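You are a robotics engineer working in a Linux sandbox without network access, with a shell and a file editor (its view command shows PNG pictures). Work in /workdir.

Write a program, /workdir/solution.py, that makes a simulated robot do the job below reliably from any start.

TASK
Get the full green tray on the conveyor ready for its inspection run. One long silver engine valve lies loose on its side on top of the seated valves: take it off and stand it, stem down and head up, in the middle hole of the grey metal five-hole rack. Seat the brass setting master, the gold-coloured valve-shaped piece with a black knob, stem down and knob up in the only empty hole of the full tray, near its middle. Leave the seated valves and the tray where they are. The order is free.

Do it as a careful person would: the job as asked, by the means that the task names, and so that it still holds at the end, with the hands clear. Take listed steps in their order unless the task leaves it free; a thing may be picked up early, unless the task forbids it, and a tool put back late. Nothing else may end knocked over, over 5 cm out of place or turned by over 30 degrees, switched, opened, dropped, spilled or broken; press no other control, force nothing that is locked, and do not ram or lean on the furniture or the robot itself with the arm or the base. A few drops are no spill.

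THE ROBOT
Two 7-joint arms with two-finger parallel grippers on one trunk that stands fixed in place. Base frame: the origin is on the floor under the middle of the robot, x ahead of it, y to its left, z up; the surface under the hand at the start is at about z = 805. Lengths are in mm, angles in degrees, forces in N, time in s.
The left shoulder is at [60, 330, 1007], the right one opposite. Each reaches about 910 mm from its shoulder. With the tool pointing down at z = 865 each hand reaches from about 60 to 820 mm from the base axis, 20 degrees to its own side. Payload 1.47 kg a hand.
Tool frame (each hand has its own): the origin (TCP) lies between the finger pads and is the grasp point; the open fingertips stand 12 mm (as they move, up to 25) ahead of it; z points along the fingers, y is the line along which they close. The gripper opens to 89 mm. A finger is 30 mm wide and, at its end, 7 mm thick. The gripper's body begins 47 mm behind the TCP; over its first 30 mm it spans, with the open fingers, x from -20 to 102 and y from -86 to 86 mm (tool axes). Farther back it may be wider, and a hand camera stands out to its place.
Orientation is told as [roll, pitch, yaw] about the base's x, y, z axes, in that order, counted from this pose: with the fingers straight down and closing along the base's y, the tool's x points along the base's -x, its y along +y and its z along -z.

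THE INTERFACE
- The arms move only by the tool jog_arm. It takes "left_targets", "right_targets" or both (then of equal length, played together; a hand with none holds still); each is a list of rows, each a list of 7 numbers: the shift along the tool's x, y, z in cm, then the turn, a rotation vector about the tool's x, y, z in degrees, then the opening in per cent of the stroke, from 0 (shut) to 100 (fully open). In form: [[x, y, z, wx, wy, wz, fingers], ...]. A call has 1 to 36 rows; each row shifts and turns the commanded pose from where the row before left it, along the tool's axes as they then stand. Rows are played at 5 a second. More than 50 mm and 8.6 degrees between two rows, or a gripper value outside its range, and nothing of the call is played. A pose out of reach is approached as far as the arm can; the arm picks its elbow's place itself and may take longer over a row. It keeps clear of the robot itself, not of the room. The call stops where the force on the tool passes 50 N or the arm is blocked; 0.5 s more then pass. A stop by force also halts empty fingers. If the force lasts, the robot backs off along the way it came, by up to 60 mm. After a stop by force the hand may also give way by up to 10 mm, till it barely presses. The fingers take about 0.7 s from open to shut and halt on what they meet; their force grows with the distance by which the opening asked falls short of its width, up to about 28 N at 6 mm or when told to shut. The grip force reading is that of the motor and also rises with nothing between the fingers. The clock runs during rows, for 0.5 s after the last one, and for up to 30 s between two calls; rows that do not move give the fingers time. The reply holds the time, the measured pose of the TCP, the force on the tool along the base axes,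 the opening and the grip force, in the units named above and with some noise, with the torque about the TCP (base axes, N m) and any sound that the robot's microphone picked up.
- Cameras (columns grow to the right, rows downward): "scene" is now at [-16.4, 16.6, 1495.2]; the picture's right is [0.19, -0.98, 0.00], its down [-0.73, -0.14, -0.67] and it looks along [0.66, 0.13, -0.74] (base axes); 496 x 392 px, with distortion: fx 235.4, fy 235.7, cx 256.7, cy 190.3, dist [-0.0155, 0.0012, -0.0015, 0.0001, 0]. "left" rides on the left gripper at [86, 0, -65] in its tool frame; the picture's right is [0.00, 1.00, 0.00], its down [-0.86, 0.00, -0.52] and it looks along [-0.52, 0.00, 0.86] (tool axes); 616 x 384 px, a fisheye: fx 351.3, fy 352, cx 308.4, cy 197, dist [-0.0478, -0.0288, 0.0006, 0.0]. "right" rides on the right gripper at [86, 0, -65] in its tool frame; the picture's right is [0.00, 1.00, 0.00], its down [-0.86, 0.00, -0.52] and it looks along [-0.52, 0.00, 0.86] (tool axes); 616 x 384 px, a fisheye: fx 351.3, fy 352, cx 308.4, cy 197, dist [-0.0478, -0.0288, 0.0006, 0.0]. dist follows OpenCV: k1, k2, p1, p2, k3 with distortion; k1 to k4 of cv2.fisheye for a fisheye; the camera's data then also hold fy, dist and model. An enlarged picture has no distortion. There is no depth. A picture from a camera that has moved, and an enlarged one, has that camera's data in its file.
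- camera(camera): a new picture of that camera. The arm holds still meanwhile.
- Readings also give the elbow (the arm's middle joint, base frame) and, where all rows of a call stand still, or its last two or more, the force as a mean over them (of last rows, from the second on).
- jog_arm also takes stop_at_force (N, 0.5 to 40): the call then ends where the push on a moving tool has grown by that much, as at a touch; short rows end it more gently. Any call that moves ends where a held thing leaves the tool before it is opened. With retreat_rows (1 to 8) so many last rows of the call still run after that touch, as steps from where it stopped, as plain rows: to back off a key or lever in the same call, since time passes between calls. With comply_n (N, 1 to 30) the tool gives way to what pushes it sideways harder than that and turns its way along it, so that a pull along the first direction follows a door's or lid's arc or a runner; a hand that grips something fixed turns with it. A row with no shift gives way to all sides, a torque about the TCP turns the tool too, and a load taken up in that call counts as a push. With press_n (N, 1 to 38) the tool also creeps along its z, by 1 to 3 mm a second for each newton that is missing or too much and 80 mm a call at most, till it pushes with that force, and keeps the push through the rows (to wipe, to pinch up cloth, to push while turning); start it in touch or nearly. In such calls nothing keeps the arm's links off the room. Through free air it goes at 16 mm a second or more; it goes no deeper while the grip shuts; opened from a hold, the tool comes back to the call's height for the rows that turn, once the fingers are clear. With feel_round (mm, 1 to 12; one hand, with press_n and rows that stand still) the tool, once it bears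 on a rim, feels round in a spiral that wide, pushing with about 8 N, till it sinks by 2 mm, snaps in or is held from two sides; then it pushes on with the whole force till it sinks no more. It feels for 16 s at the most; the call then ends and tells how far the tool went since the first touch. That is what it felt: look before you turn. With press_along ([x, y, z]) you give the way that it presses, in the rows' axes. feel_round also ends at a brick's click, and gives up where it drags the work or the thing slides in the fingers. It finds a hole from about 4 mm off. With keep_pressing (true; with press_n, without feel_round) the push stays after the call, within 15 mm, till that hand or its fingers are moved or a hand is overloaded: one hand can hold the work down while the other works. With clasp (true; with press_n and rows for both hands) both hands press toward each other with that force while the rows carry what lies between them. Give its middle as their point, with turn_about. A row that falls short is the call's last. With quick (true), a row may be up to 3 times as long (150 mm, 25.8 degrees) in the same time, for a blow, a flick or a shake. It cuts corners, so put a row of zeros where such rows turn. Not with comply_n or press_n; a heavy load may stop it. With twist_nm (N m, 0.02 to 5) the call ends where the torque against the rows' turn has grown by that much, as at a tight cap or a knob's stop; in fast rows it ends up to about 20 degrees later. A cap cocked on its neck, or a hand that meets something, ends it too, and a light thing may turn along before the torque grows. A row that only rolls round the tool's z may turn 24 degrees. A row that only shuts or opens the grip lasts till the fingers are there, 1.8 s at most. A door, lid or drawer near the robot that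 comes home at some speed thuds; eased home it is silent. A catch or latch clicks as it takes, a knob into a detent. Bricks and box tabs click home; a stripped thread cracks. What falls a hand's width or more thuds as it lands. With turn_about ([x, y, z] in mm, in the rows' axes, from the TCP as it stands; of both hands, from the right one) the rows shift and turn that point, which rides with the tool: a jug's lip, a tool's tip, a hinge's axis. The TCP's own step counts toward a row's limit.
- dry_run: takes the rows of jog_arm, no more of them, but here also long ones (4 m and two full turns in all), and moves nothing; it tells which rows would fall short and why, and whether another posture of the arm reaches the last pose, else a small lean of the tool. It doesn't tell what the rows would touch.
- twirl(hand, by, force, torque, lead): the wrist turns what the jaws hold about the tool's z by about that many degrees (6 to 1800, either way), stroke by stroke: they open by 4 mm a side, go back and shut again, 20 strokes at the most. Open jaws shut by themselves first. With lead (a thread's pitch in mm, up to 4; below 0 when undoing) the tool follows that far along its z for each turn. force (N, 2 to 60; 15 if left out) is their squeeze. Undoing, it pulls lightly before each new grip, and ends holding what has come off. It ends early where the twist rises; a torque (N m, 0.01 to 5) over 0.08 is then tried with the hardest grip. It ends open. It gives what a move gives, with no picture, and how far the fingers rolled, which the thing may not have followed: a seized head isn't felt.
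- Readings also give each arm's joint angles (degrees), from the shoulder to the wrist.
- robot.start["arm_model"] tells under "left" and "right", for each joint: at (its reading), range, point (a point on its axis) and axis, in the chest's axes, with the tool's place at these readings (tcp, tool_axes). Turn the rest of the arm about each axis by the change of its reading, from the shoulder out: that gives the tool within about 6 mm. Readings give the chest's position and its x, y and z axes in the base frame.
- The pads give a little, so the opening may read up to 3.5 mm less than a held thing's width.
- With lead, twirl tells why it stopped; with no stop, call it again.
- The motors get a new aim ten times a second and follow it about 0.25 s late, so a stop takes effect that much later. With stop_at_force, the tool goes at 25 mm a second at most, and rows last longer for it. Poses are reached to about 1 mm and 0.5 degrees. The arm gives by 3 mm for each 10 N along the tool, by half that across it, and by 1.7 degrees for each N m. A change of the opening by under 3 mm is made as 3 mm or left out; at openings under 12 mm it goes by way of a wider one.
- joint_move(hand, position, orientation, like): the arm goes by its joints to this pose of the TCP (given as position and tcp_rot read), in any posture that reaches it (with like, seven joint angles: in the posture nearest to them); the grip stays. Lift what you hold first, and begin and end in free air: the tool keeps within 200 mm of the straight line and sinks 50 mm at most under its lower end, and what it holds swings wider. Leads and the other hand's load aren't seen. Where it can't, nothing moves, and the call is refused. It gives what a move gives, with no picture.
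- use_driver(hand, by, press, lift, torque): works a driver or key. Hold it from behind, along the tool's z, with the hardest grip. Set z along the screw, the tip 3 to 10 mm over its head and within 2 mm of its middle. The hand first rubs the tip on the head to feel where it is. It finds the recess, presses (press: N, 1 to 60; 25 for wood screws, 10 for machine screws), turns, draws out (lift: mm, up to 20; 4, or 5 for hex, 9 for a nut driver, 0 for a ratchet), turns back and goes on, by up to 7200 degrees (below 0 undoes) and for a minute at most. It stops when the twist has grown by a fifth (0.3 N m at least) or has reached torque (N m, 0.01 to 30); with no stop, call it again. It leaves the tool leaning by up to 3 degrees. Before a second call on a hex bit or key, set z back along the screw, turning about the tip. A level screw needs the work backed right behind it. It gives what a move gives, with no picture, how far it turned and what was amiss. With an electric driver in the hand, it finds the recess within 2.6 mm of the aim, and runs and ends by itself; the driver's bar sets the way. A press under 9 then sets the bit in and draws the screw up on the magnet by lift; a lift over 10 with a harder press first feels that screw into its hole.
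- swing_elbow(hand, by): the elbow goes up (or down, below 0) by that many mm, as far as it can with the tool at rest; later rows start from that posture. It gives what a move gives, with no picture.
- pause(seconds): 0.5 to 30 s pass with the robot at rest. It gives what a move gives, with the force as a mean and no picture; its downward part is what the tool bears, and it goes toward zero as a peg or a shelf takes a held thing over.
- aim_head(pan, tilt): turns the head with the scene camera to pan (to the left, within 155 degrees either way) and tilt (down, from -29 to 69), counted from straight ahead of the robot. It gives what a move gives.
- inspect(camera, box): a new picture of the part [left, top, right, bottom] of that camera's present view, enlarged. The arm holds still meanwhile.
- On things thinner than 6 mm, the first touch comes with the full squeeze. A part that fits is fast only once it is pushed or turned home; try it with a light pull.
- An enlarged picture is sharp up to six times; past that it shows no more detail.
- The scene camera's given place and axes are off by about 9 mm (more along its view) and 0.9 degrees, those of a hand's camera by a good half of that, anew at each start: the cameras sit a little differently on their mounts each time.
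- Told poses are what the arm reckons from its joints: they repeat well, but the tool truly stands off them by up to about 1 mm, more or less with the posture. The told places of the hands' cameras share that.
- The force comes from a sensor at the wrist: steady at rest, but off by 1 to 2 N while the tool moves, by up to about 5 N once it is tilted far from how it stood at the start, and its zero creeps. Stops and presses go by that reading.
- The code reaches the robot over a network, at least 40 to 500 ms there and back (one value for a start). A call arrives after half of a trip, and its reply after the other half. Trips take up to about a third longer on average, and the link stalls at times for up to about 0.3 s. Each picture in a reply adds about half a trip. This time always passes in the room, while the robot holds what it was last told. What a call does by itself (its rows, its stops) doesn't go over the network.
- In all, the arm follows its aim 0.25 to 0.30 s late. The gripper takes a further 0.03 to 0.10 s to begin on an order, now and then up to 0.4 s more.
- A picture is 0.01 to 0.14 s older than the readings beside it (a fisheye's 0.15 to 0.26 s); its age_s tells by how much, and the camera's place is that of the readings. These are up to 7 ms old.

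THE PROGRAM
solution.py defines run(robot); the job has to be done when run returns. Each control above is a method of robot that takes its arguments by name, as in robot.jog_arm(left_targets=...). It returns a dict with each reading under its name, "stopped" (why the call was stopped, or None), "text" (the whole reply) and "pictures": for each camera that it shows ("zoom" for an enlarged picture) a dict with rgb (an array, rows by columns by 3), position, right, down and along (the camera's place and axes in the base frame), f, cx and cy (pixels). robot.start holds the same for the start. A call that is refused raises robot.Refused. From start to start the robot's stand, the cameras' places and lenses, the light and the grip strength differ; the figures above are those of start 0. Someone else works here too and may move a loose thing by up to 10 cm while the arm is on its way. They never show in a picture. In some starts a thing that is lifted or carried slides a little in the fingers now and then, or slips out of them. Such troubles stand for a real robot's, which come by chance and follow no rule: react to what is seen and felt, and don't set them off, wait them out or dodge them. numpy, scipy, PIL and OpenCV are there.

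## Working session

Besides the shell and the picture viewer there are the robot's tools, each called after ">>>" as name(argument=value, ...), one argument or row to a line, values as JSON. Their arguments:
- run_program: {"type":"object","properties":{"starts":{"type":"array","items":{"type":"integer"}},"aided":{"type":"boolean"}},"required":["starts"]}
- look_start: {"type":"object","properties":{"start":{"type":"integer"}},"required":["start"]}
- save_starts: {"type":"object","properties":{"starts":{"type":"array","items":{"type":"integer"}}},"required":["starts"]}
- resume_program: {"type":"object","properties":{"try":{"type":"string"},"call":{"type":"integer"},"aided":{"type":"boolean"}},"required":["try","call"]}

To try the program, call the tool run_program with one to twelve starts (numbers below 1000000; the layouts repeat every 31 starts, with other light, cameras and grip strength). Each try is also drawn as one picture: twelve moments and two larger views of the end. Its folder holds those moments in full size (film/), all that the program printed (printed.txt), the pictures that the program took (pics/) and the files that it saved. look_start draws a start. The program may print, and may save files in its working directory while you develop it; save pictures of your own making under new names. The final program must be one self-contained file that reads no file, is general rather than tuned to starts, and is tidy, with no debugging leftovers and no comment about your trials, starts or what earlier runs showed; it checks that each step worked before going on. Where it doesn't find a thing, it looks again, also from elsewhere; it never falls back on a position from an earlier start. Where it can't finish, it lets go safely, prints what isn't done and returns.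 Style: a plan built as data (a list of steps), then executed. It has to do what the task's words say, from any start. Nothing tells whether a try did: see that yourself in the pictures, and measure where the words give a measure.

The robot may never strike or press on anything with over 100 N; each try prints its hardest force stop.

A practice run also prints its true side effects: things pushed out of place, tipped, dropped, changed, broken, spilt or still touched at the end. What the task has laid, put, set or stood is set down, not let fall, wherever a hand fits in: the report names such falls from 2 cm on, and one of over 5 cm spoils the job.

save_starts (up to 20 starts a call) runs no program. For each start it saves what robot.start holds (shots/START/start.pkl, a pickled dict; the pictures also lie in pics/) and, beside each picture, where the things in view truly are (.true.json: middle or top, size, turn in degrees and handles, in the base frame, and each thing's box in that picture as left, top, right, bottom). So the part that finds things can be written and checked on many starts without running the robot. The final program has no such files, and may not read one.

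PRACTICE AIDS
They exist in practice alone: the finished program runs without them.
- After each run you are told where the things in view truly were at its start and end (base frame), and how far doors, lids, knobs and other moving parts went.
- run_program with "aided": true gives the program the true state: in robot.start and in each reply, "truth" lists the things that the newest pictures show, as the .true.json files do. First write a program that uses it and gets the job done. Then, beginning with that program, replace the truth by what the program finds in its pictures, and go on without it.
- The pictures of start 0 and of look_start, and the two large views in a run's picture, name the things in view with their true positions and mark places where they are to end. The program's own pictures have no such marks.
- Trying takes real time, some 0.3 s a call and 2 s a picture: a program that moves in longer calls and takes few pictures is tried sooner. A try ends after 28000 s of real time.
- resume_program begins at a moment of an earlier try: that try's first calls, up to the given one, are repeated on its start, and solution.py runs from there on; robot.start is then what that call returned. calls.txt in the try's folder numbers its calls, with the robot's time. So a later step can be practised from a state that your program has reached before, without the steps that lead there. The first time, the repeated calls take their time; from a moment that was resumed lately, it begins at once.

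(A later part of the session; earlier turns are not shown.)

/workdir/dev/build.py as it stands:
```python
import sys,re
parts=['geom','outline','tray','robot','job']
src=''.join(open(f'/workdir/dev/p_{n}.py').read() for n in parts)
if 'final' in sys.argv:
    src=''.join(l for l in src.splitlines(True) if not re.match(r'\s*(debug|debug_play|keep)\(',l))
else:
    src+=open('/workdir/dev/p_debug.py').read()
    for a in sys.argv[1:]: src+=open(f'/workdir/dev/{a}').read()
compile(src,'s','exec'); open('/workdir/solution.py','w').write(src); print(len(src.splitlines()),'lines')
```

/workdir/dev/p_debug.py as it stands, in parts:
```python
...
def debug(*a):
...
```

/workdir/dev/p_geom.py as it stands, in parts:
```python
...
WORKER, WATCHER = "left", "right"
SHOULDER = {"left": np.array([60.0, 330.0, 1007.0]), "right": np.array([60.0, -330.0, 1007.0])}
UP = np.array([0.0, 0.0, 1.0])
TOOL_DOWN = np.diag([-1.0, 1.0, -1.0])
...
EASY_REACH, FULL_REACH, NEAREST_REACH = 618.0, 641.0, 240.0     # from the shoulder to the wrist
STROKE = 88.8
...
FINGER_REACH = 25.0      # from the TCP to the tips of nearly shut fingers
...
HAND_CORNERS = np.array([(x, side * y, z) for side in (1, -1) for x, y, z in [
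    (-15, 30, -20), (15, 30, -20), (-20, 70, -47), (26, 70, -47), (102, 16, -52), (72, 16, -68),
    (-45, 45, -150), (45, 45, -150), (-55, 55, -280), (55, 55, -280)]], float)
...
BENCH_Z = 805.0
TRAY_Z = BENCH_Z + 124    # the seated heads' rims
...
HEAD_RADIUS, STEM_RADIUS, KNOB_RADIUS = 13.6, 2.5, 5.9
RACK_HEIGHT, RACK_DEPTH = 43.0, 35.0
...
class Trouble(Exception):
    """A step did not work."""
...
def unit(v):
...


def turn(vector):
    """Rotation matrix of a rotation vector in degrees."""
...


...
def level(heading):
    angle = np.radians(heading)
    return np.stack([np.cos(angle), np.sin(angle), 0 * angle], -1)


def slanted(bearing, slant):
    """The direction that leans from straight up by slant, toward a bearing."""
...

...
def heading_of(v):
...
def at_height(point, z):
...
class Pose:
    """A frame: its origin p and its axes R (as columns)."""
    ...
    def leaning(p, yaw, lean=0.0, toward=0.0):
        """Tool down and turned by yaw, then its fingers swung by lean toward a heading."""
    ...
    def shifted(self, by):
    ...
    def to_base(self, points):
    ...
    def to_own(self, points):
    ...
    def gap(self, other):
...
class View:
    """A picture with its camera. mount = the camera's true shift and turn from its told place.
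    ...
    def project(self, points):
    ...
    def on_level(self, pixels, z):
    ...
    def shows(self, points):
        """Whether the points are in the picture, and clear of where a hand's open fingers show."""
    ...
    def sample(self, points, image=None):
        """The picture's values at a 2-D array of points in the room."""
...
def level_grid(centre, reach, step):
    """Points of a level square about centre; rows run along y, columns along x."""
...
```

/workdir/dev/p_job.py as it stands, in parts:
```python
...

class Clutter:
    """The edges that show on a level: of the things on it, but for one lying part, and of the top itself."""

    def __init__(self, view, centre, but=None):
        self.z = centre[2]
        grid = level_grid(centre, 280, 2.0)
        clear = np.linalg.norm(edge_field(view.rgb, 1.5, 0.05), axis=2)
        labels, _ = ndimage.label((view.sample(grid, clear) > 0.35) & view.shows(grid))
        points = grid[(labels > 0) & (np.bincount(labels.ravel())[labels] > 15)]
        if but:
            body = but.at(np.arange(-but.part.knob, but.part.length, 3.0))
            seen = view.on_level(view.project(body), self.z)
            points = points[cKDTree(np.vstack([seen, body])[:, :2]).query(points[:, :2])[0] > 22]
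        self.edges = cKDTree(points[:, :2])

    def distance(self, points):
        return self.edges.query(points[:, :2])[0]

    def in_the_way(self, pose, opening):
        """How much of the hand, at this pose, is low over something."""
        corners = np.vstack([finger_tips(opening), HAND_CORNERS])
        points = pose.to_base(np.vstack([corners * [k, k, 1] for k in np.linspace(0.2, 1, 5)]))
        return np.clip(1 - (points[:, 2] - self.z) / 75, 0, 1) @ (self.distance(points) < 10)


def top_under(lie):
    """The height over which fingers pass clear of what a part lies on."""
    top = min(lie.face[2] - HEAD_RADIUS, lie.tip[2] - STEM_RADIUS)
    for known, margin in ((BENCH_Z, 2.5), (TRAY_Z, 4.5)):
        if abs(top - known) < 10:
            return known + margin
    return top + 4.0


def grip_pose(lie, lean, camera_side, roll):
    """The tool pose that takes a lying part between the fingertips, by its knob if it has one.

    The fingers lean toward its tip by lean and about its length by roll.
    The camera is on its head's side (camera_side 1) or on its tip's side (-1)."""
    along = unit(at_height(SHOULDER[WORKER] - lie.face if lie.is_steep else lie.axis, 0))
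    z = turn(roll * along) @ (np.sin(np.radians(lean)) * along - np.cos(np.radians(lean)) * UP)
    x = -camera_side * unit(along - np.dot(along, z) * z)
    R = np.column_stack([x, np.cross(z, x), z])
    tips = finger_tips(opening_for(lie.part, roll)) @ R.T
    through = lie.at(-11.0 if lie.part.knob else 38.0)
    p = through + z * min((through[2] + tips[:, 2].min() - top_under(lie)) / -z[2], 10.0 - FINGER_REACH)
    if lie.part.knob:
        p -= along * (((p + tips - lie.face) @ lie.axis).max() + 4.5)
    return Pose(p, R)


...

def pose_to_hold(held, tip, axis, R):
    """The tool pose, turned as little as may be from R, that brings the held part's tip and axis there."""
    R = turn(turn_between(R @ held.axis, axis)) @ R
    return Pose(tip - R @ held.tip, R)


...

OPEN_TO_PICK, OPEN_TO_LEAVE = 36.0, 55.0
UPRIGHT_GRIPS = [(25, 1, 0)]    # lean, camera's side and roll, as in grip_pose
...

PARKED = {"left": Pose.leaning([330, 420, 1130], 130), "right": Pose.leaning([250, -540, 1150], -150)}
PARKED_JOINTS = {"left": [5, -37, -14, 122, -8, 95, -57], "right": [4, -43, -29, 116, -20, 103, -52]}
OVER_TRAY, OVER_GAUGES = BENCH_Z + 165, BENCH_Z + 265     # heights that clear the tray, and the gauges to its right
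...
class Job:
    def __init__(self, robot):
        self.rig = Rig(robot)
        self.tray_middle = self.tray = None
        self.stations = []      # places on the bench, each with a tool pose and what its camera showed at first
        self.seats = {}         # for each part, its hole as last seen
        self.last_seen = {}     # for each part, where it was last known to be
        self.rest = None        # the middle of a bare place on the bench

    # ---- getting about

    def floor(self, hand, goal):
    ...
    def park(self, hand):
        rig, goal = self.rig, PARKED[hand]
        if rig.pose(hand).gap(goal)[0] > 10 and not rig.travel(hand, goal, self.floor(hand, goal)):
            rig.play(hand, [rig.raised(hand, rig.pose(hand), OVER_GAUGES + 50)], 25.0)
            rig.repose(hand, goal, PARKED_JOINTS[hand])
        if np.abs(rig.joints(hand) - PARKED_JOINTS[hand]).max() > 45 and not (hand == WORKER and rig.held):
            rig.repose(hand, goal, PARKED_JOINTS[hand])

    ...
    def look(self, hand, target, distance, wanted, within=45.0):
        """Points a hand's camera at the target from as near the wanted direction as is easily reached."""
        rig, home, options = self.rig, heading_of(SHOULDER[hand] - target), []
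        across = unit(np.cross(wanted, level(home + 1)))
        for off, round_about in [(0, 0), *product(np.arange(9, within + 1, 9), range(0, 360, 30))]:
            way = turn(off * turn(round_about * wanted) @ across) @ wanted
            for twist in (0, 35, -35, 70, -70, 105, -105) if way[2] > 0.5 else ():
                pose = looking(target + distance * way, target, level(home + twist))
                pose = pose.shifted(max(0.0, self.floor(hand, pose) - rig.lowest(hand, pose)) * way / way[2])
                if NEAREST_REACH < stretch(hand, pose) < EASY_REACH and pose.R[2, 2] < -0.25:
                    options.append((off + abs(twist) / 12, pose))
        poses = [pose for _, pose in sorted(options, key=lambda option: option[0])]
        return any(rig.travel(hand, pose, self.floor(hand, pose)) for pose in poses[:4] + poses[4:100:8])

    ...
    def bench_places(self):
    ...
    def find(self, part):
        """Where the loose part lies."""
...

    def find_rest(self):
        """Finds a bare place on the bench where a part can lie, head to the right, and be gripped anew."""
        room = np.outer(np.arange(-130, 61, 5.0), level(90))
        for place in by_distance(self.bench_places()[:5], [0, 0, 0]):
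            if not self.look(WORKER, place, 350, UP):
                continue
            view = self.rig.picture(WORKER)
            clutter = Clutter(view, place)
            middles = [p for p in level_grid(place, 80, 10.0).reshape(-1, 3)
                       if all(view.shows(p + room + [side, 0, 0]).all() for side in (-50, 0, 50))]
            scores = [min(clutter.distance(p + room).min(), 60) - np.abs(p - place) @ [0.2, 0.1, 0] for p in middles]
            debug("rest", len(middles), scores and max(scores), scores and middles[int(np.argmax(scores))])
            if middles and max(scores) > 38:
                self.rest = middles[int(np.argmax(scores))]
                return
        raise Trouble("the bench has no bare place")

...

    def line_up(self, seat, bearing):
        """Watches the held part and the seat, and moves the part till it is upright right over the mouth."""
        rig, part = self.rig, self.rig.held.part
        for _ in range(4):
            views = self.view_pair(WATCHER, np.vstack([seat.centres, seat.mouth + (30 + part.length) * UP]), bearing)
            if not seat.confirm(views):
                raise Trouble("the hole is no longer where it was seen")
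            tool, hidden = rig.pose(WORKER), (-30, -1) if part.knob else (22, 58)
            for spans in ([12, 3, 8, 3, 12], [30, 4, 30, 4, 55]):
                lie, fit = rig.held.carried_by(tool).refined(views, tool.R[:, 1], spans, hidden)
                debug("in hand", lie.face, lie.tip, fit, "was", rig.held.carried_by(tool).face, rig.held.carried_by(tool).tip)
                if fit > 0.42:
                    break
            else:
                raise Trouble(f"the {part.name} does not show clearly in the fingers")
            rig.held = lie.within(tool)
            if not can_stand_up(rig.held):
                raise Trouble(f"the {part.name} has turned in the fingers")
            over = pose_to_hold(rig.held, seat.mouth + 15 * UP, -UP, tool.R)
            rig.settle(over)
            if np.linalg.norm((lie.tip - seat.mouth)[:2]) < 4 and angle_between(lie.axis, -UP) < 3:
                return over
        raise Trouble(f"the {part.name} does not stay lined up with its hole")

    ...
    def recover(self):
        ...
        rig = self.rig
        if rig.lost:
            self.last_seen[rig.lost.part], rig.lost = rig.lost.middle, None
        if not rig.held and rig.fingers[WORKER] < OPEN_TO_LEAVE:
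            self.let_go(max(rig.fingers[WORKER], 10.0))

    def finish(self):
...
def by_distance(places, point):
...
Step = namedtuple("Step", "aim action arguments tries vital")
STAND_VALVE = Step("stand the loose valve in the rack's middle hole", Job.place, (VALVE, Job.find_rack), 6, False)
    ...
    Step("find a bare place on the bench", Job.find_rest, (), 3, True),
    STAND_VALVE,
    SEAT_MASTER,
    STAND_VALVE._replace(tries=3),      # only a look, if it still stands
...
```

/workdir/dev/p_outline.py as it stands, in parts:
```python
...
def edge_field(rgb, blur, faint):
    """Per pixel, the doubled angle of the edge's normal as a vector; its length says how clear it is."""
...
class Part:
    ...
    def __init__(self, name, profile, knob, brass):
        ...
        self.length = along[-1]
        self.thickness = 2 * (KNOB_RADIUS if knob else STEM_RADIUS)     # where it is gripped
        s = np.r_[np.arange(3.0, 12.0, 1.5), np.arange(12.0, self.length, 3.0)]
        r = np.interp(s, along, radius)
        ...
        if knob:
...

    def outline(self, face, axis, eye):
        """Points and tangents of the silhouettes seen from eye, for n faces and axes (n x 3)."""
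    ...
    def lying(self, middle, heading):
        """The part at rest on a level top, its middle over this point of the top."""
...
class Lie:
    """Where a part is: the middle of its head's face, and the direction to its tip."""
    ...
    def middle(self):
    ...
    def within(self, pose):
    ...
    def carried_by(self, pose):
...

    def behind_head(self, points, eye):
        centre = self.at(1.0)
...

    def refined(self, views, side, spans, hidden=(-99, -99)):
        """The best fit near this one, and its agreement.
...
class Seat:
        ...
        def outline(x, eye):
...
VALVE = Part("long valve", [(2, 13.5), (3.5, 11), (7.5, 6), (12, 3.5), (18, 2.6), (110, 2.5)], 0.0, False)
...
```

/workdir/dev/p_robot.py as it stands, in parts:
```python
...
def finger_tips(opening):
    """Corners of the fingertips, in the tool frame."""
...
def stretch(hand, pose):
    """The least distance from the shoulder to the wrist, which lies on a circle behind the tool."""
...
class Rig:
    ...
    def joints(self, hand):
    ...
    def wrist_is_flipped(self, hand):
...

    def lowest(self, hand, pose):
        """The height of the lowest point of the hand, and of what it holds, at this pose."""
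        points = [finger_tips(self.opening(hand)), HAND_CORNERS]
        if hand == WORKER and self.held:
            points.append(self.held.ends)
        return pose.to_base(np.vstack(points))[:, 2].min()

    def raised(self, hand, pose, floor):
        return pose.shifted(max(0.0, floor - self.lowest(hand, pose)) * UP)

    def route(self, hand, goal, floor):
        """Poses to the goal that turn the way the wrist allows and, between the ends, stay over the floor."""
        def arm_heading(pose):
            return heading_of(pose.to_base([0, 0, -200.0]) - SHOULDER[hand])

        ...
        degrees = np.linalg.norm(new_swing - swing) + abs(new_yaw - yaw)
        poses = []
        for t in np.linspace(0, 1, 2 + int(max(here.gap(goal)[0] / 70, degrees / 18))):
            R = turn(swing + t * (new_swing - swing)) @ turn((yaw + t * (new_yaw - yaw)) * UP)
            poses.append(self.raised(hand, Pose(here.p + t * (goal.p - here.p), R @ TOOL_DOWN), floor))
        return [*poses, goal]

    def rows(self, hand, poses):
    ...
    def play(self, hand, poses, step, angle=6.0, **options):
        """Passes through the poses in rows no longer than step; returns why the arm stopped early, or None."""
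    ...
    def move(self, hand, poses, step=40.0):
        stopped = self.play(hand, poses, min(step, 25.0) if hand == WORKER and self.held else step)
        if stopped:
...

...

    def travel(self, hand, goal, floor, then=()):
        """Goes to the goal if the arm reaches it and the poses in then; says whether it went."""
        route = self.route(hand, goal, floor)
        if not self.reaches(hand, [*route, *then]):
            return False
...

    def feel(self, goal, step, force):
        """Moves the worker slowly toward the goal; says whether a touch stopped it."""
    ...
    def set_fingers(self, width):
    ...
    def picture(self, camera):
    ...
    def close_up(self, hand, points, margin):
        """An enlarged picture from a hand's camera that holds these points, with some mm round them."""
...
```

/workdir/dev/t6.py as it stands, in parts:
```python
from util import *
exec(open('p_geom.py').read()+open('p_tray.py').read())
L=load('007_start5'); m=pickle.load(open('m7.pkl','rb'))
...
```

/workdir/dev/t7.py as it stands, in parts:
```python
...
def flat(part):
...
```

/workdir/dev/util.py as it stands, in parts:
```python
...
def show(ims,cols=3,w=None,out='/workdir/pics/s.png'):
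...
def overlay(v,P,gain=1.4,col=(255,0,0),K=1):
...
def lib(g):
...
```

```bash
cd /workdir/dev; mkdir -p old3; cp p_*.py old3/; python3 - <<'EOF'
import re
def sub(f, a, b, n=1):
    s=open(f).read(); assert s.count(a)>=1, (f,a); 
    assert n==0 or s.count(a)==n, (f,a,s.count(a))
    open(f,'w').write(s.replace(a,b))
R='p_robot.py'; J='p_job.py'; O='p_outline.py'
sub(R,'''    def lowest(self, hand, pose):
        """The height of the lowest point of the hand, and of what it holds, at this pose."""
        points = [finger_tips(self.opening(hand)), HAND_CORNERS]
        if hand == WORKER and self.held:
            points.append(self.held.ends)
        return pose.to_base(np.vstack(points))[:, 2].min()

    def raised(self, hand, pose, floor):
        return pose.shifted(max(0.0, floor - self.lowest(hand, pose)) * UP)

    def route(self, hand, goal, floor):
        """Poses to the goal that turn the way the wrist allows and, between the ends, stay over the floor."""
''','''    def load(self, hand):
        return self.held if hand == WORKER else None

    def raised(self, hand, pose, floor, way=UP):
        """The pose, moved that way till the hand and its load clear the floor: a height, or a function of x."""
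        load = [self.held.ends] if self.load(hand) else []
        x, _, z = pose.to_base(np.vstack([finger_tips(self.opening(hand)), HAND_CORNERS, *load])).T
        return pose.shifted(max(0.0, np.max((floor(x) if callable(floor) else floor) - z)) * way / way[2])

    def route(self, hand, goal, floor, via=()):
        """Poses to the goal that turn the way the wrist allows and, between the ends, stay over the floor.

        The middle of the load passes over the points in via."""
''')
sub(R,'''        poses = []
        for t in np.linspace(0, 1, 2 + int(max(here.gap(goal)[0] / 70, degrees / 18))):
            R = turn(swing + t * (new_swing - swing)) @ turn((yaw + t * (new_yaw - yaw)) * UP)
            poses.append(self.raised(hand, Pose(here.p + t * (goal.p - here.p), R @ TOOL_DOWN), floor))
        return [*poses, goal]
''','''        lead = self.held.middle if self.load(hand) else np.zeros(3)
        corners = np.array([here.to_base(lead), *via, goal.to_base(lead)])
        run = np.r_[0, np.cumsum(np.linalg.norm(np.diff(corners, axis=0), axis=1) + 1e-6)]
        poses = []
        for t in np.union1d(run / run[-1], np.linspace(0, 1, 2 + int(max(run[-1] / 70, degrees / 18)))):
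            R = turn(swing + t * (new_swing - swing)) @ turn((yaw + t * (new_yaw - yaw)) * UP) @ TOOL_DOWN
            p = np.array([np.interp(t * run[-1], run, axis) for axis in corners.T])
            poses.append(self.raised(hand, Pose(p - R @ lead, R), floor))
        return [*poses, goal]
''')
sub(R,'''min(step, 25.0) if hand == WORKER and self.held else step''','''min(step, 25.0) if self.load(hand) else step''')
sub(R,'''    def travel(self, hand, goal, floor, then=()):''','''    def travel(self, hand, goal, floor, then=(), via=()):''')
sub(R,'''self.route(hand, goal, floor)
''','''self.route(hand, goal, floor, via)
''')
sub(O,'''        self.thickness = 2 * (KNOB_RADIUS if knob else STEM_RADIUS)     # where it is gripped
''','''        self.hold = -knob / 2 if knob else 38.0     # where along it the fingers hold it to stand it up
''')
sub(J,'''            body = but.at(np.arange(-but.part.knob, but.part.length, 3.0))
            seen = view.on_level(view.project(body), self.z)
            points = points[cKDTree(np.vstack([seen, body])[:, :2]).query(points[:, :2])[0] > 22]
''','''            own = but.part.outline(but.face[None], but.axis[None], view.eye.p)[0][0]
            own = view.on_level(view.project(np.vstack([own, but.at(np.arange(-but.part.knob, 12))])), self.z)
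            points = points[cKDTree(own).query(points)[0] > 9]
''')
sub(J,"(self.distance(points) < 10)","(self.distance(points) < 7)")
s=open(J).read()
a=s.index("def grip_pose("); b=s.index("def pose_to_hold(")
s=s[:a]+'''class Grip(namedtuple("Grip", "at lean camera_side roll")):
    """A way to take a part between the fingertips, so far along it from its head's face.

    The fingers lean toward its tip by lean and about its length by roll.
    The camera is on its head's side (camera_side 1) or on its tip's side (-1)."""

    @property
    def width(self):
        return 2 * (KNOB_RADIUS if self.at < 0 else STEM_RADIUS)

    @property
    def opening(self):
        return self.width + (10 if self.roll else 14)

    def pose(self, lie):
        along = unit(at_height(SHOULDER[WORKER] - lie.face if lie.is_steep else lie.axis, 0))
        z = turn(self.roll * along) @ -slanted(heading_of(-along), self.lean)
        x = -self.camera_side * unit(along - np.dot(along, z) * z)
        R = np.column_stack([x, np.cross(z, x), z])
        tips, through = finger_tips(self.opening) @ R.T, lie.at(self.at)
        p = through + z * min((through[2] + tips[:, 2].min() - top_under(lie)) / -z[2], 10.0 - FINGER_REACH)
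        if self.at < 0:
            p -= along * (((p + tips - lie.face) @ lie.axis).max() + 4.5)
        return Pose(p, R)

    def bite(self, lie):
        """The length of the part's axis that lies well between the fingers."""
        s = np.arange(-lie.part.knob, 0) if self.at < 0 else np.arange(15, lie.part.length)
        x, _, z = self.pose(lie).to_own(lie.at(s)).T
        return np.sum((np.abs(x) < 14) & (z < FINGER_REACH - 1.5))


def upright_grips(part):
    return [Grip(part.hold, 25, 1, 0)]


def steep_grips(part):
    return [Grip(part.hold, lean, 1, 0) for lean in (-58, -45)]


def carrying_grips(part):
    return [Grip(*style) for style in product({part.hold, 38.0, 58.0, 78.0}, (0, -15, 15, -30, 30, -40, -50),
                                              (1, -1), (0, -12, 12, -22, 22, -32, 32))]


def can_stand_up(held):
    """Whether this grip lets the part be stood upright with the hand above it and the camera uppermost."""
    x, y, z = held.axis
    at = ((FINGER_REACH - 4) * UP - held.face) @ held.axis
    return x < 0 and abs(y) < 0.2 and 0.3 < z < 0.75 and at < held.part.hold + 14


'''+s[b:]
a=s.index("OPEN_TO_PICK, OPEN_TO_LEAVE ="); b=s.index("PARKED = ")
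s=s[:a]+"OPEN_TO_LEAVE = 55.0\n"+s[b:]
s=s.replace('''        self.rest = None        # the middle of a bare place on the bench
''','''        self.rest = None        # the middle of a bare place on the bench
        self.gap = None         # the y at which parts can cross to and from the tray without passing over controls
        self.misses = []        # where the fingertips have failed since they last took hold of something
''')
s=s.replace('''        if np.abs(rig.joints(hand) - PARKED_JOINTS[hand]).max() > 45 and not (hand == WORKER and rig.held):''','''        if np.abs(rig.joints(hand) - PARKED_JOINTS[hand]).max() > (90 if rig.load(hand) else 25):''')
s=s.replace('''                pose = pose.shifted(max(0.0, self.floor(hand, pose) - rig.lowest(hand, pose)) * way / way[2])
''','''                pose = rig.raised(hand, pose, self.floor(hand, pose), way)
''')
a=s.index("    def find_rest("); b=s.index("    def line_up(")
s=s[:a]+'''    def barest(self, place, reach, room, least):
        """The point within reach (x, y) of a place on the bench whose room keeps farthest from things; or None."""
        if not self.look(WORKER, place, 350, UP):
            return None
        view, grid = self.rig.picture(WORKER), level_grid(place, max(reach), 10.0).reshape(-1, 3)
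        clutter, border = Clutter(view, place), room + 40 * level([[0], [90], [180], [270]])
        points = [p for p in grid if np.all(np.abs(p - place)[:2] <= np.add(reach, 1)) and view.shows(p + border).all()]
        scores = [min(clutter.distance(p + room).min(), 60) - np.abs(p - place) @ [0.2, 0.05, 0] for p in points]
        debug("barest", len(points), scores and max(scores), scores and points[int(np.argmax(scores))])
        return points[int(np.argmax(scores))] if points and max(scores) > least else None

    def find_rest(self):
        """Finds a bare place on the bench where a part can lie, head to the right, and be gripped anew."""
        for place in by_distance(self.bench_places()[:5], [0, 0, 0]):
            self.rest = self.barest(place, (80, 80), np.outer(np.arange(-130, 61, 5.0), level(90)), 38)
            if self.rest is not None:
                return
        raise Trouble("the bench has no bare place")

    def find_gap(self):
        """Finds the bare lane in front of the tray, if the controls leave one."""
        for y in self.tray.centre[1] + np.array([140, -140, 0]):
            place = np.array([self.tray.low[0] - 165, y, BENCH_Z + 25])
            lane = self.barest(place, (0, 70), np.outer(np.arange(-35, 36, 5.0), level(0)), 28)
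            if lane is not None:
                self.gap = lane[1]
                return

    # ---- handling

    def good_grips(self, lie, grips, clutter, worst=np.inf):
        """Those of the grips that hold well, are within reach and stay clear enough, the easiest first."""
        options = []
        for grip in grips:
            pose = grip.pose(lie)
            reach = stretch(WORKER, pose)
            clearance = pose.to_base(HAND_CORNERS)[:, 2].min() - top_under(lie)
            if reach < FULL_REACH and grip.bite(lie) >= 6 and clearance > 12:
                risk = clutter.in_the_way(pose, grip.opening) if clutter else 0.0
                risk += sum(10 / (1 + pose.gap(miss)[0] / 8 + pose.gap(miss)[1] / 30) for miss in self.misses)
                effort = abs(grip.at - lie.part.hold) / 30 + abs(grip.lean) / 15 + abs(grip.roll) / 6
                effort += (grip.camera_side < 0) + max(0, reach - EASY_REACH) / 5
                options.append((effort + 2 * risk, risk, grip))
        debug("grips", [(round(float(c), 1), round(float(k), 1), tuple(s)) for c, k, s in sorted(options)[:4]])
        return [grip for _, risk, grip in sorted(options) if risk < worst][:20]

    def hover(self, lie, grips):
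        """Goes to just short of the first of these grips that the arm reaches, and returns it; or None."""
        for grip in grips:
            pose = grip.pose(lie)
            if self.rig.travel(WORKER, pose.shifted(-70 * pose.R[:, 2]), self.floor(WORKER, pose), then=[pose]):
                return grip
        return None

    def pick(self, lie, grips):
        """Picks the part up with one of these grips; says whether the arm reached any."""
        rig, part = self.rig, lie.part
        grip = self.hover(lie, grips)
        if grips and not lie.is_steep and (not grip or rig.wrist_is_flipped(WORKER)):
            self.park(WORKER)
            grip = self.hover(lie, grips)
        if not grip:
            return False
        seen, fit = lie.refined([rig.close_up(WORKER, lie.ends, 20)], UP, [6, 0.2, 6, 0.2, 6])
        debug("hover", tuple(grip), seen.face, seen.tip, fit)
        if fit < 0.3 or np.linalg.norm(seen.face - lie.face) > 7:
            raise Trouble(f"the {part.name} is no longer where it was seen")
        self.close_on(Lie(part, seen.face - 0.7 * np.dot(seen.face - lie.face, seen.axis) * seen.axis, seen.axis), grip)
        return True

    def close_on(self, lie, grip):
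        rig, pose = self.rig, grip.pose(lie)
        ahead = pose.R[:, 2]
        rig.set_fingers(grip.opening)
        self.misses.append(pose)
        if rig.feel(pose.shifted(-9 * ahead), 5.0, 4.0):
            raise Trouble("the fingers met something on the way down")
        if rig.feel(pose, 1.5, 4.0):
            rig.move(WORKER, [rig.pose(WORKER).shifted(-1.5 * ahead)])
        rig.set_fingers(0.0)
        width = rig.opening(WORKER)
        if not grip.width - 4.2 < width < grip.width + 1.8:
            rig.set_fingers(max(grip.opening, width + 6))
            raise Trouble(f"the fingers shut to {width} mm, not on the {lie.part.name}")
        held = lie.within(rig.pose(WORKER))
        debug("held", held.face, held.axis)
        rig.held, self.misses = Lie(lie.part, held.face * [1, 0, 1], held.axis * [1, 0, 1]), []
        rig.move(WORKER, [rig.pose(WORKER).shifted(-60 * lie.axis if lie.is_steep else 15 * (UP - ahead))], 10.0)

    def withdraw(self):
        """Takes the empty hand back along its fingers, as far as the arm allows, and opens it."""
        rig = self.rig
        rig.play(WORKER, [rig.pose(WORKER).shifted(10 * UP - 70 * rig.pose(WORKER).R[:, 2])], 15.0)
        rig.set_fingers(STROKE)

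    def let_go(self):
        rig = self.rig
        self.last_seen[rig.held.part], rig.held = rig.held.carried_by(rig.pose(WORKER)).middle, None
        rig.set_fingers(OPEN_TO_LEAVE)
        self.withdraw()

    def carry(self, goal, then):
        """Takes the held part to the goal: low over the open bench, and not over the controls if it can."""
        rig, front = self.rig, self.tray.low[0]

        def floor(x):
            return np.interp(x - front, [-260, -130], [BENCH_Z + RACK_HEIGHT + 25, OVER_TRAY])

        start, end = (rig.held.carried_by(pose).middle[0] - front for pose in (rig.pose(WORKER), goal))
        if rig.pose(WORKER).gap(goal)[0] < 30:
            return rig.travel(WORKER, goal, BENCH_Z, [then])
        if self.gap is not None and (start > -40) != (end > -40):
            lane = [np.array([front + x, self.gap, BENCH_Z]) for x in ((40, -240) if start > end else (-240, 40))]
            if rig.travel(WORKER, goal, floor, [then], lane):
                return True
        return rig.travel(WORKER, goal, floor, [then])

    def lay_down(self):
        rig = self.rig
        self.park(WATCHER)
        for _ in range(2):
            for heading in (90, 70, 110, 45, 135):
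                lie = rig.held.part.lying(self.rest, heading)
                R = Pose.leaning(self.rest, heading if rig.held.axis[0] < 0 else heading + 180).R
                goal = pose_to_hold(rig.held, lie.tip, lie.axis, R)
                if self.carry(goal.shifted(20 * UP), then=goal):
                    rig.feel(goal.shifted(-2 * UP), 1.5, 3.0)
                    return self.let_go()
            self.park(WORKER)
        raise Trouble("the bare place on the bench is out of reach")

    def take(self, part, lie=None):
        """Gets the part into a grip in which it can be stood upright, by way of the bench if need be."""
        rig = self.rig
        for _ in range(4):
            if rig.held and can_stand_up(rig.held):
                return
            if rig.held:
                lie = self.lay_down()
            lie, clutter = lie or self.find(part), None
            at_rest = np.abs(lie.ends - part.lying(self.rest, 90).ends).max() < 30
            if not at_rest and lie.face[2] < TRAY_Z - 5 and self.look(WORKER, lie.middle, 330, UP):
                clutter = Clutter(rig.picture(WORKER), at_height(lie.middle, top_under(lie)), but=lie)
            if lie.is_steep and self.pick(lie, self.good_grips(lie, steep_grips(part), None)):
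                continue
            if self.pick(lie, self.good_grips(lie, upright_grips(part), clutter, 3.0)):
                continue
            if not self.pick(lie, self.good_grips(lie, carrying_grips(part), clutter)):
                raise Trouble(f"the {part.name} is out of reach")
        raise Trouble(f"the {part.name} cannot be gripped so as to stand it up")

    def bring_over(self, seat):
        """Carries the held part to stand upright over the seat; returns the bearing from which to watch it."""
        self.park(WATCHER)
        outward = heading_of(seat.mouth - SHOULDER[WORKER])
        for heading in (min(outward, -35), outward - 10, outward + 15, outward - 25):
            R = Pose.leaning(seat.mouth, heading + 180, 58, heading).R
            over, home = (pose_to_hold(self.rig.held, seat.mouth + h * UP, -UP, R) for h in (25, -seat.depth))
            if self.carry(over, then=home):
                return heading - 90 if seat.mouth[2] > BENCH_Z + 100 else heading + 80
        self.lay_down()
        raise Trouble("the hole is out of reach with this grip")

'''+s[b:]
s=s.replace('''        if not rig.held and rig.fingers[WORKER] < OPEN_TO_LEAVE:
            self.let_go(max(rig.fingers[WORKER], 10.0))
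''','''        if not rig.held and rig.fingers[WORKER] < STROKE:
            rig.set_fingers(max(rig.fingers[WORKER], 12.0))
            self.withdraw()
            self.park(WORKER)
''')
s=s.replace('''    STAND_VALVE,
    SEAT''','''    Step("look for a way round the controls", Job.find_gap, (), 3, True),
    STAND_VALVE,
    SEAT''')
open(J,'w').write(s)
sub('p_geom.py','''    angle = np.radians(heading)
''','''    angle = np.radians(heading)
''')
EOF
python3 build.py; cat > t18.py <<'EOF'
from util import *
lib(globals())
# clutter on stored top views
for run in ('018_start0','018_start5'):
    L=load(run)
    for i,e in enumerate(L,1):
        if e['by'][0] in('take','find_rest'): print(run,i,e['by'][0])
L=load('018_start0'); e=L[27]; v=View(e['pic'],e['mount'])
lie=Lie(VALVE,[600.16,32.34,865.1],np.array([500.26,76.84,853.32])-[600.16,32.34,865.1])
c=Clutter(v,at_height(lie.middle,top_under(lie)),but=lie)
class R: start=None
j=Job(R()); j.good_grips(lie,upright_grips(VALVE),c); g=j.good_grips(lie,carrying_grips(VALVE),c)
P=np.column_stack([c.edges.data,np.full(len(c.edges.data),c.z)])
im=overlay(v,P,K=3); 
for p in v.project(g[0].pose(lie).to_base(finger_tips(g[0].opening))): cv2.circle(im,tuple(((p+.5)*3-.5).round().astype(int).tolist()),3,(0,255,255),-1)
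show([im[300:900,500:1400]],1)
EOF
python3 t18.py
```

```text
1462 lines
018_start0 18 find_rest
018_start0 28 take
018_start0 33 take
018_start0 38 take
018_start5 18 find_rest
018_start5 28 take
grips [(111.8, 53.1, (38.0, 25, 1, 0))]
grips [(77.9, 37.5, (38.0, -15, 1, -12)), (79.2, 37.6, (38.0, -15, -1, -12)), (81.7, 39.0, (38.0, 0, 1, -22)), (81.9, 38.6, (38.0, 0, -1, -22))]
```

View /workdir/pics/s.png

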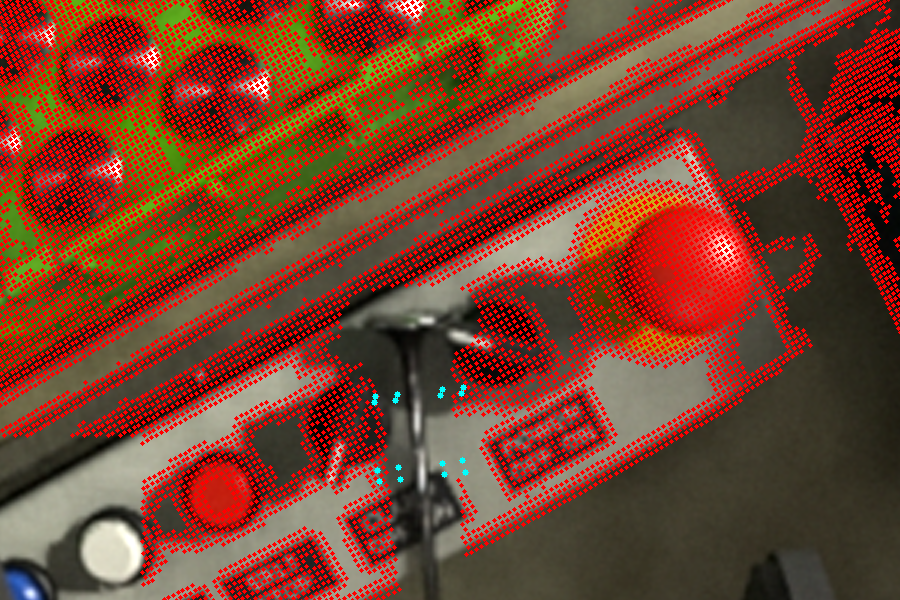

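```bash
cd /workdir/dev; python3 - <<'EOF'
def sub(f, a, b, n=1):
    s=open(f).read(); assert s.count(a)==n, (f,a,s.count(a))
    open(f,'w').write(s.replace(a,b))
J='p_job.py'
s=open(J).read()
a=s.index("class Clutter:"); b=s.index("    def distance(self, points):")
s=s[:a]+'''class Clutter:
    """The edges that show on a level, but for those of one lying part and those that other views show to be flat."""

    def __init__(self, view, centre, but=None, others=()):
        self.z = centre[2]
        grid = level_grid(centre, 280, 1.5)
        clear = np.linalg.norm(edge_field(view.rgb, 1.0, 0.04), axis=2)
        edges = (view.sample(grid, clear) > 0.35) & view.shows(grid)
        if but:
            edges &= ~but.hides(grid, view, 5)
        if len(others) > 1:
            colours = [np.log(cv2.GaussianBlur(each.sample(grid), (0, 0), 1.2) + 15) for each in (view, *others)]
            seen = [each.shows(grid) & ~but.hides(grid, each, 4) for each in others]
            changes = [np.abs(colour - colours[0]).max(2) * mask for colour, mask in zip(colours[1:], seen)]
            changed = np.max(changes, 0) > 0.3
            edges &= ndimage.binary_dilation(changed, iterations=2) | (np.sum(seen, 0) == 0)
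        labels, _ = ndimage.label(edges)
        self.edges = cKDTree(grid[edges & (np.bincount(labels.ravel())[labels] > 20)][:, :2])

'''+s[b:]
open(J,'w').write(s)
sub(J,"return top + 4.0","return top + 1.5")
sub(J,"{part.hold, 38.0, 58.0, 78.0}","{part.hold, 38.0, 58.0, 75.0, 90.0}")
sub('p_outline.py','''    def behind_head(self''','''    def hides(self, grid, view, margin):
        """Which points of a level grid lie behind the part in this view, or within a margin of that."""
        rim = self.part.outline(self.face[None], self.axis[None], view.eye.p)[0][0]
        body = view.on_level(view.project(np.vstack([rim, self.at(np.arange(-self.part.knob, 12))])), grid[0, 0, 2])
        return np.isfinite(cKDTree(body).query(grid, distance_upper_bound=margin)[0])

    def behind_head(self''')
EOF
cat > t18.py <<'EOF'
from util import *
lib(globals())
class R: start=None
ims=[]
for run,i,face,tip in (('018_start0',28,[600.16,32.34,865.1],[500.26,76.84,853.32]),('018_start5',28,[584.6,-92.03,874.28],[477.67,-75.27,854.65])):
    L=load(run); V=[View(e['pic'],e['mount']) for e in L[i-3:i]]; v=V[-1]
    lie=Lie(VALVE,face,np.array(tip)-face)
    c=Clutter(v,at_height(lie.middle,top_under(lie)-1.5),lie,V[:2])
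    j=Job(R()); j.good_grips(lie,upright_grips(VALVE),c); g=j.good_grips(lie,carrying_grips(VALVE),c)
    P=np.column_stack([c.edges.data,np.full(len(c.edges.data),c.z)])
    im=overlay(v,P[::2],K=3); 
    for p in v.project(g[0].pose(lie).to_base(finger_tips(g[0].opening))): cv2.circle(im,tuple(((p+.5)*3-.5).round().astype(int).tolist()),3,(0,255,255),-1)
    ims.append(im[300:1000,550:1300])
show(ims,2)
EOF
python3 t18.py
```

```text
grips [(148.2, 71.4, (38.0, 25, 1, 0))]
grips [(75.2, 36.7, (90.0, 0, 1, 0)), (76.1, 36.7, (90.0, 0, -1, 0)), (82.0, 39.1, (90.0, 15, -1, 0)), (84.1, 40.7, (90.0, 15, 1, 0))]
grips []
grips [(132.9, 62.6, (58.0, -50, 1, -22)), (133.7, 63.2, (38.0, -30, 1, -32)), (134.8, 63.4, (38.0, -40, 1, -32)), (135.6, 64.1, (38.0, -30, 1, 32))]
```

View /workdir/pics/s.png

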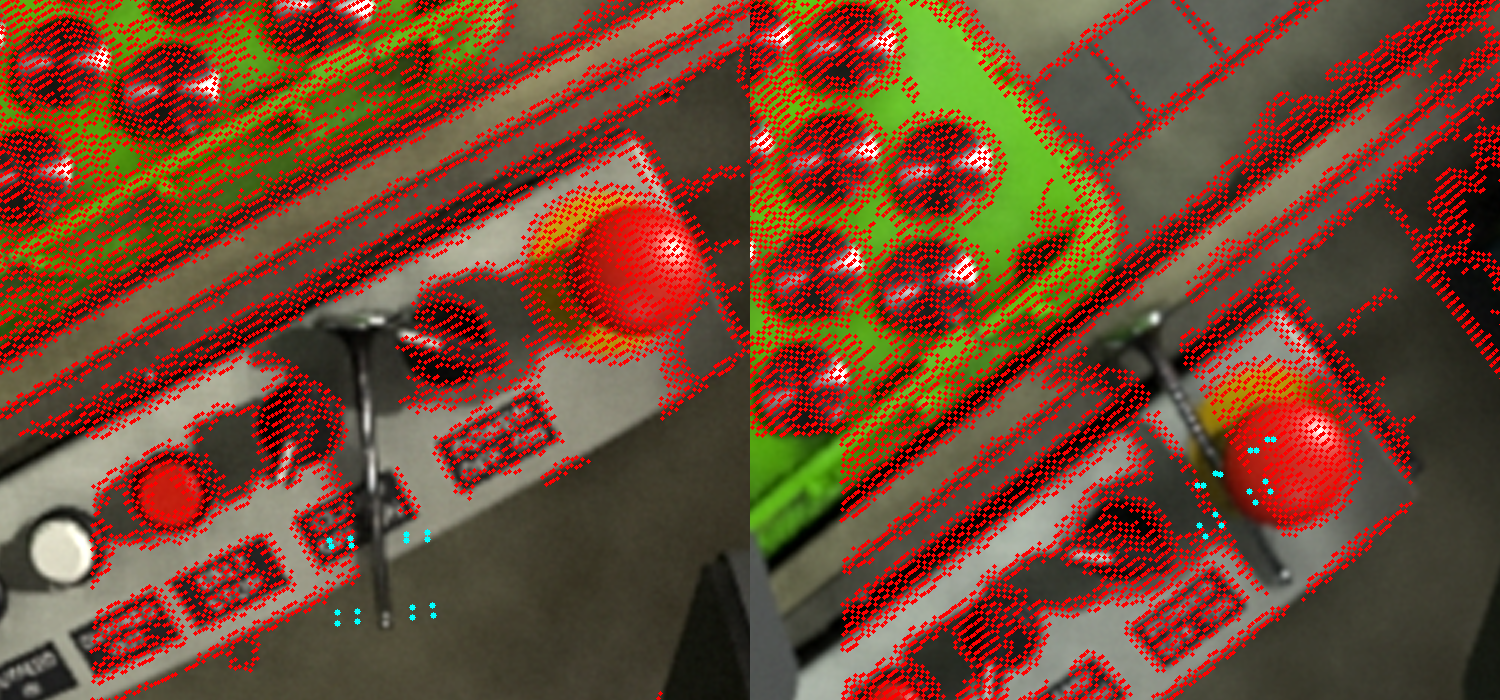

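```bash
cd /workdir/dev; cat > t19.py <<'EOF'
from util import *
lib(globals())
ims=[]
for run,i,face,tip in (('018_start0',28,[600.16,32.34,865.1],[500.26,76.84,853.32]),('018_start5',28,[584.6,-92.03,874.28],[477.67,-75.27,854.65])):
    L=load(run); V=[View(e['pic'],e['mount']) for e in L[i-3:i]]; v=V[-1]
    lie=Lie(VALVE,face,np.array(tip)-face)
    grid=level_grid(at_height(lie.middle,top_under(lie)-1.5),110,1.0)
    for w in (v,*V[:2]): ims.append(w.sample(grid)*1.3)
show(ims,3,500)
EOF
python3 t19.py
```

```text
(no output)
```

View /workdir/pics/s.png

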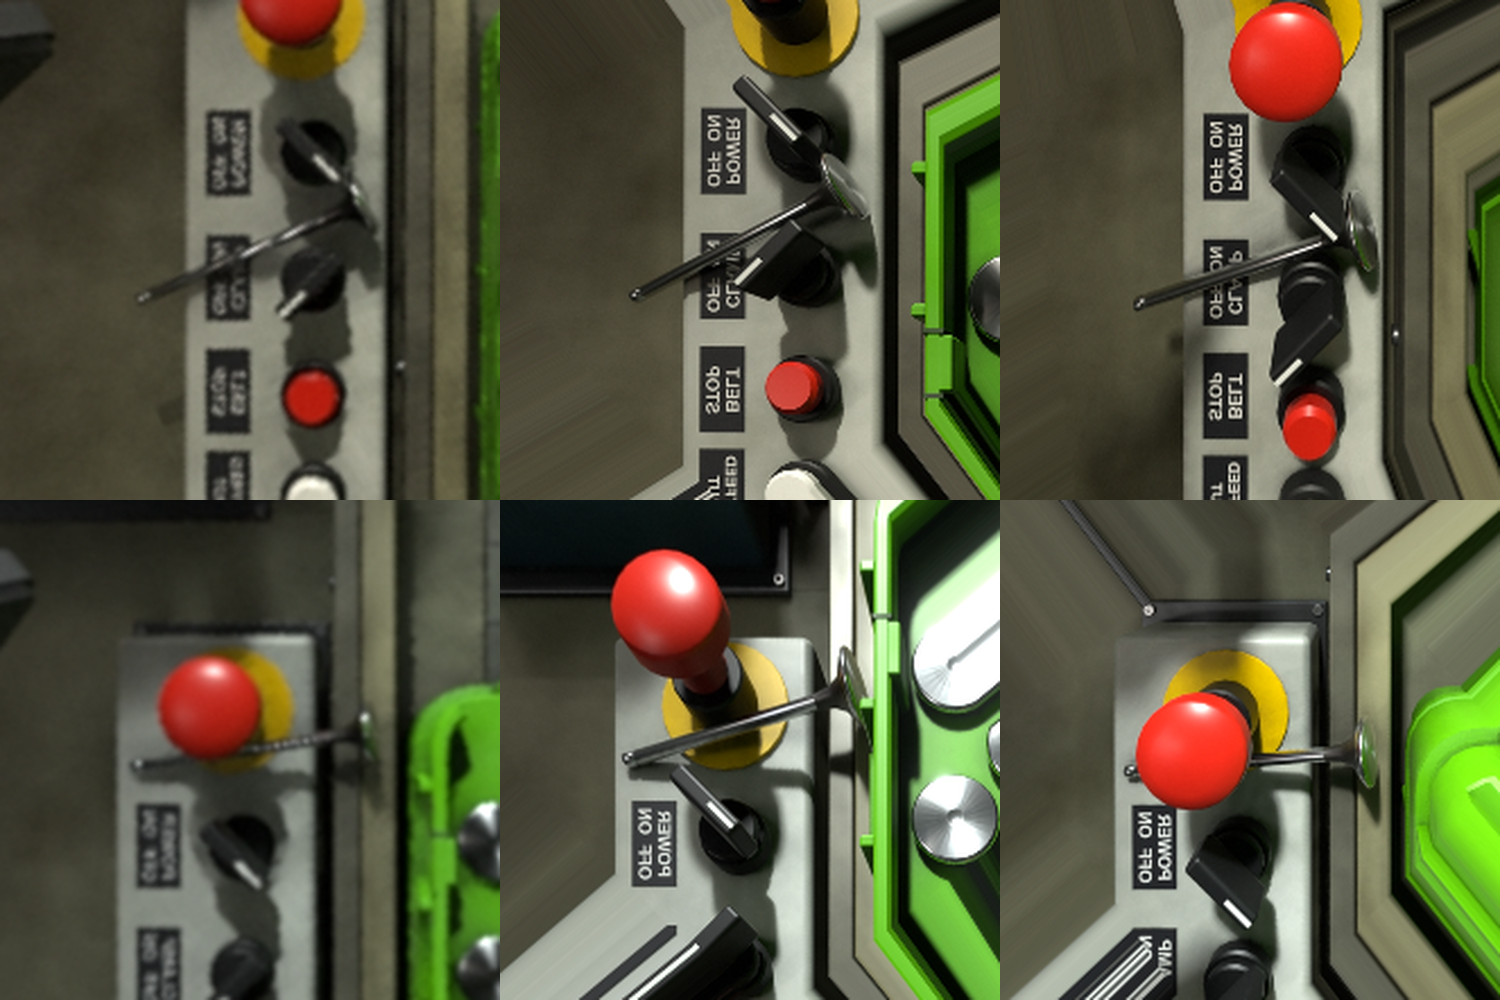

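```bash
cd /workdir/dev; python3 - <<'EOF'
J='p_job.py'
s=open(J).read()
a=s.index("class Clutter:"); b=s.index("    def distance(self, points):")
s=s[:a]+'''def differs(one, other):
    """Where the colours of one map are not to be found within two cells in the other."""
    one, other = (np.log(cv2.GaussianBlur(each, (0, 0), 1.0) + 15) for each in (one, other))
    near = np.ones((5, 5), np.uint8)
    return np.maximum(one - cv2.dilate(other, near), cv2.erode(other, near) - one).max(2) > 0.25


class Clutter:
    """Where things may stand on a level, but for one lying part.

    That is where the view shows edges, unless other views show the place alike, so that it is flat."""

    def __init__(self, view, centre, but=None, others=()):
        self.z = centre[2]
        grid = level_grid(centre, 280, 1.5)
        clear = np.linalg.norm(edge_field(view.rgb, 1.5, 0.05), axis=2)
        shown, *also = [each.shows(grid) & ~(but.hides(grid, each, 6) if but else np.False_) for each in (view, *others)]
        taken = (view.sample(grid, clear) > 0.35) & shown
        if len(others) > 1:
            own, *maps = [each.sample(grid) for each in (view, *others)]
            raised = np.any([(differs(own, each) | differs(each, own)) & mask for each, mask in zip(maps, also)], 0)
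            taken &= ndimage.binary_dilation(raised & shown, iterations=4) | ~np.any(also, 0)
        labels, _ = ndimage.label(taken)
        self.edges = cKDTree(grid[taken & (np.bincount(labels.ravel())[labels] > 25)][:, :2])

'''+s[b:]
open(J,'w').write(s)
EOF
python3 t18.py
```

```text
grips [(126.4, 60.5, (38.0, 25, 1, 0))]
grips [(33.3, 15.8, (90.0, 0, 1, 0)), (34.2, 15.7, (90.0, 0, -1, 0)), (39.1, 17.7, (90.0, 15, -1, 0)), (41.2, 19.2, (90.0, 15, 1, 0))]
grips []
grips [(115.1, 53.5, (38.0, -40, 1, 32)), (115.9, 52.2, (58.0, 30, -1, 32)), (117.8, 55.4, (58.0, -40, 1, -22)), (119.6, 56.6, (58.0, -30, 1, -22))]
```

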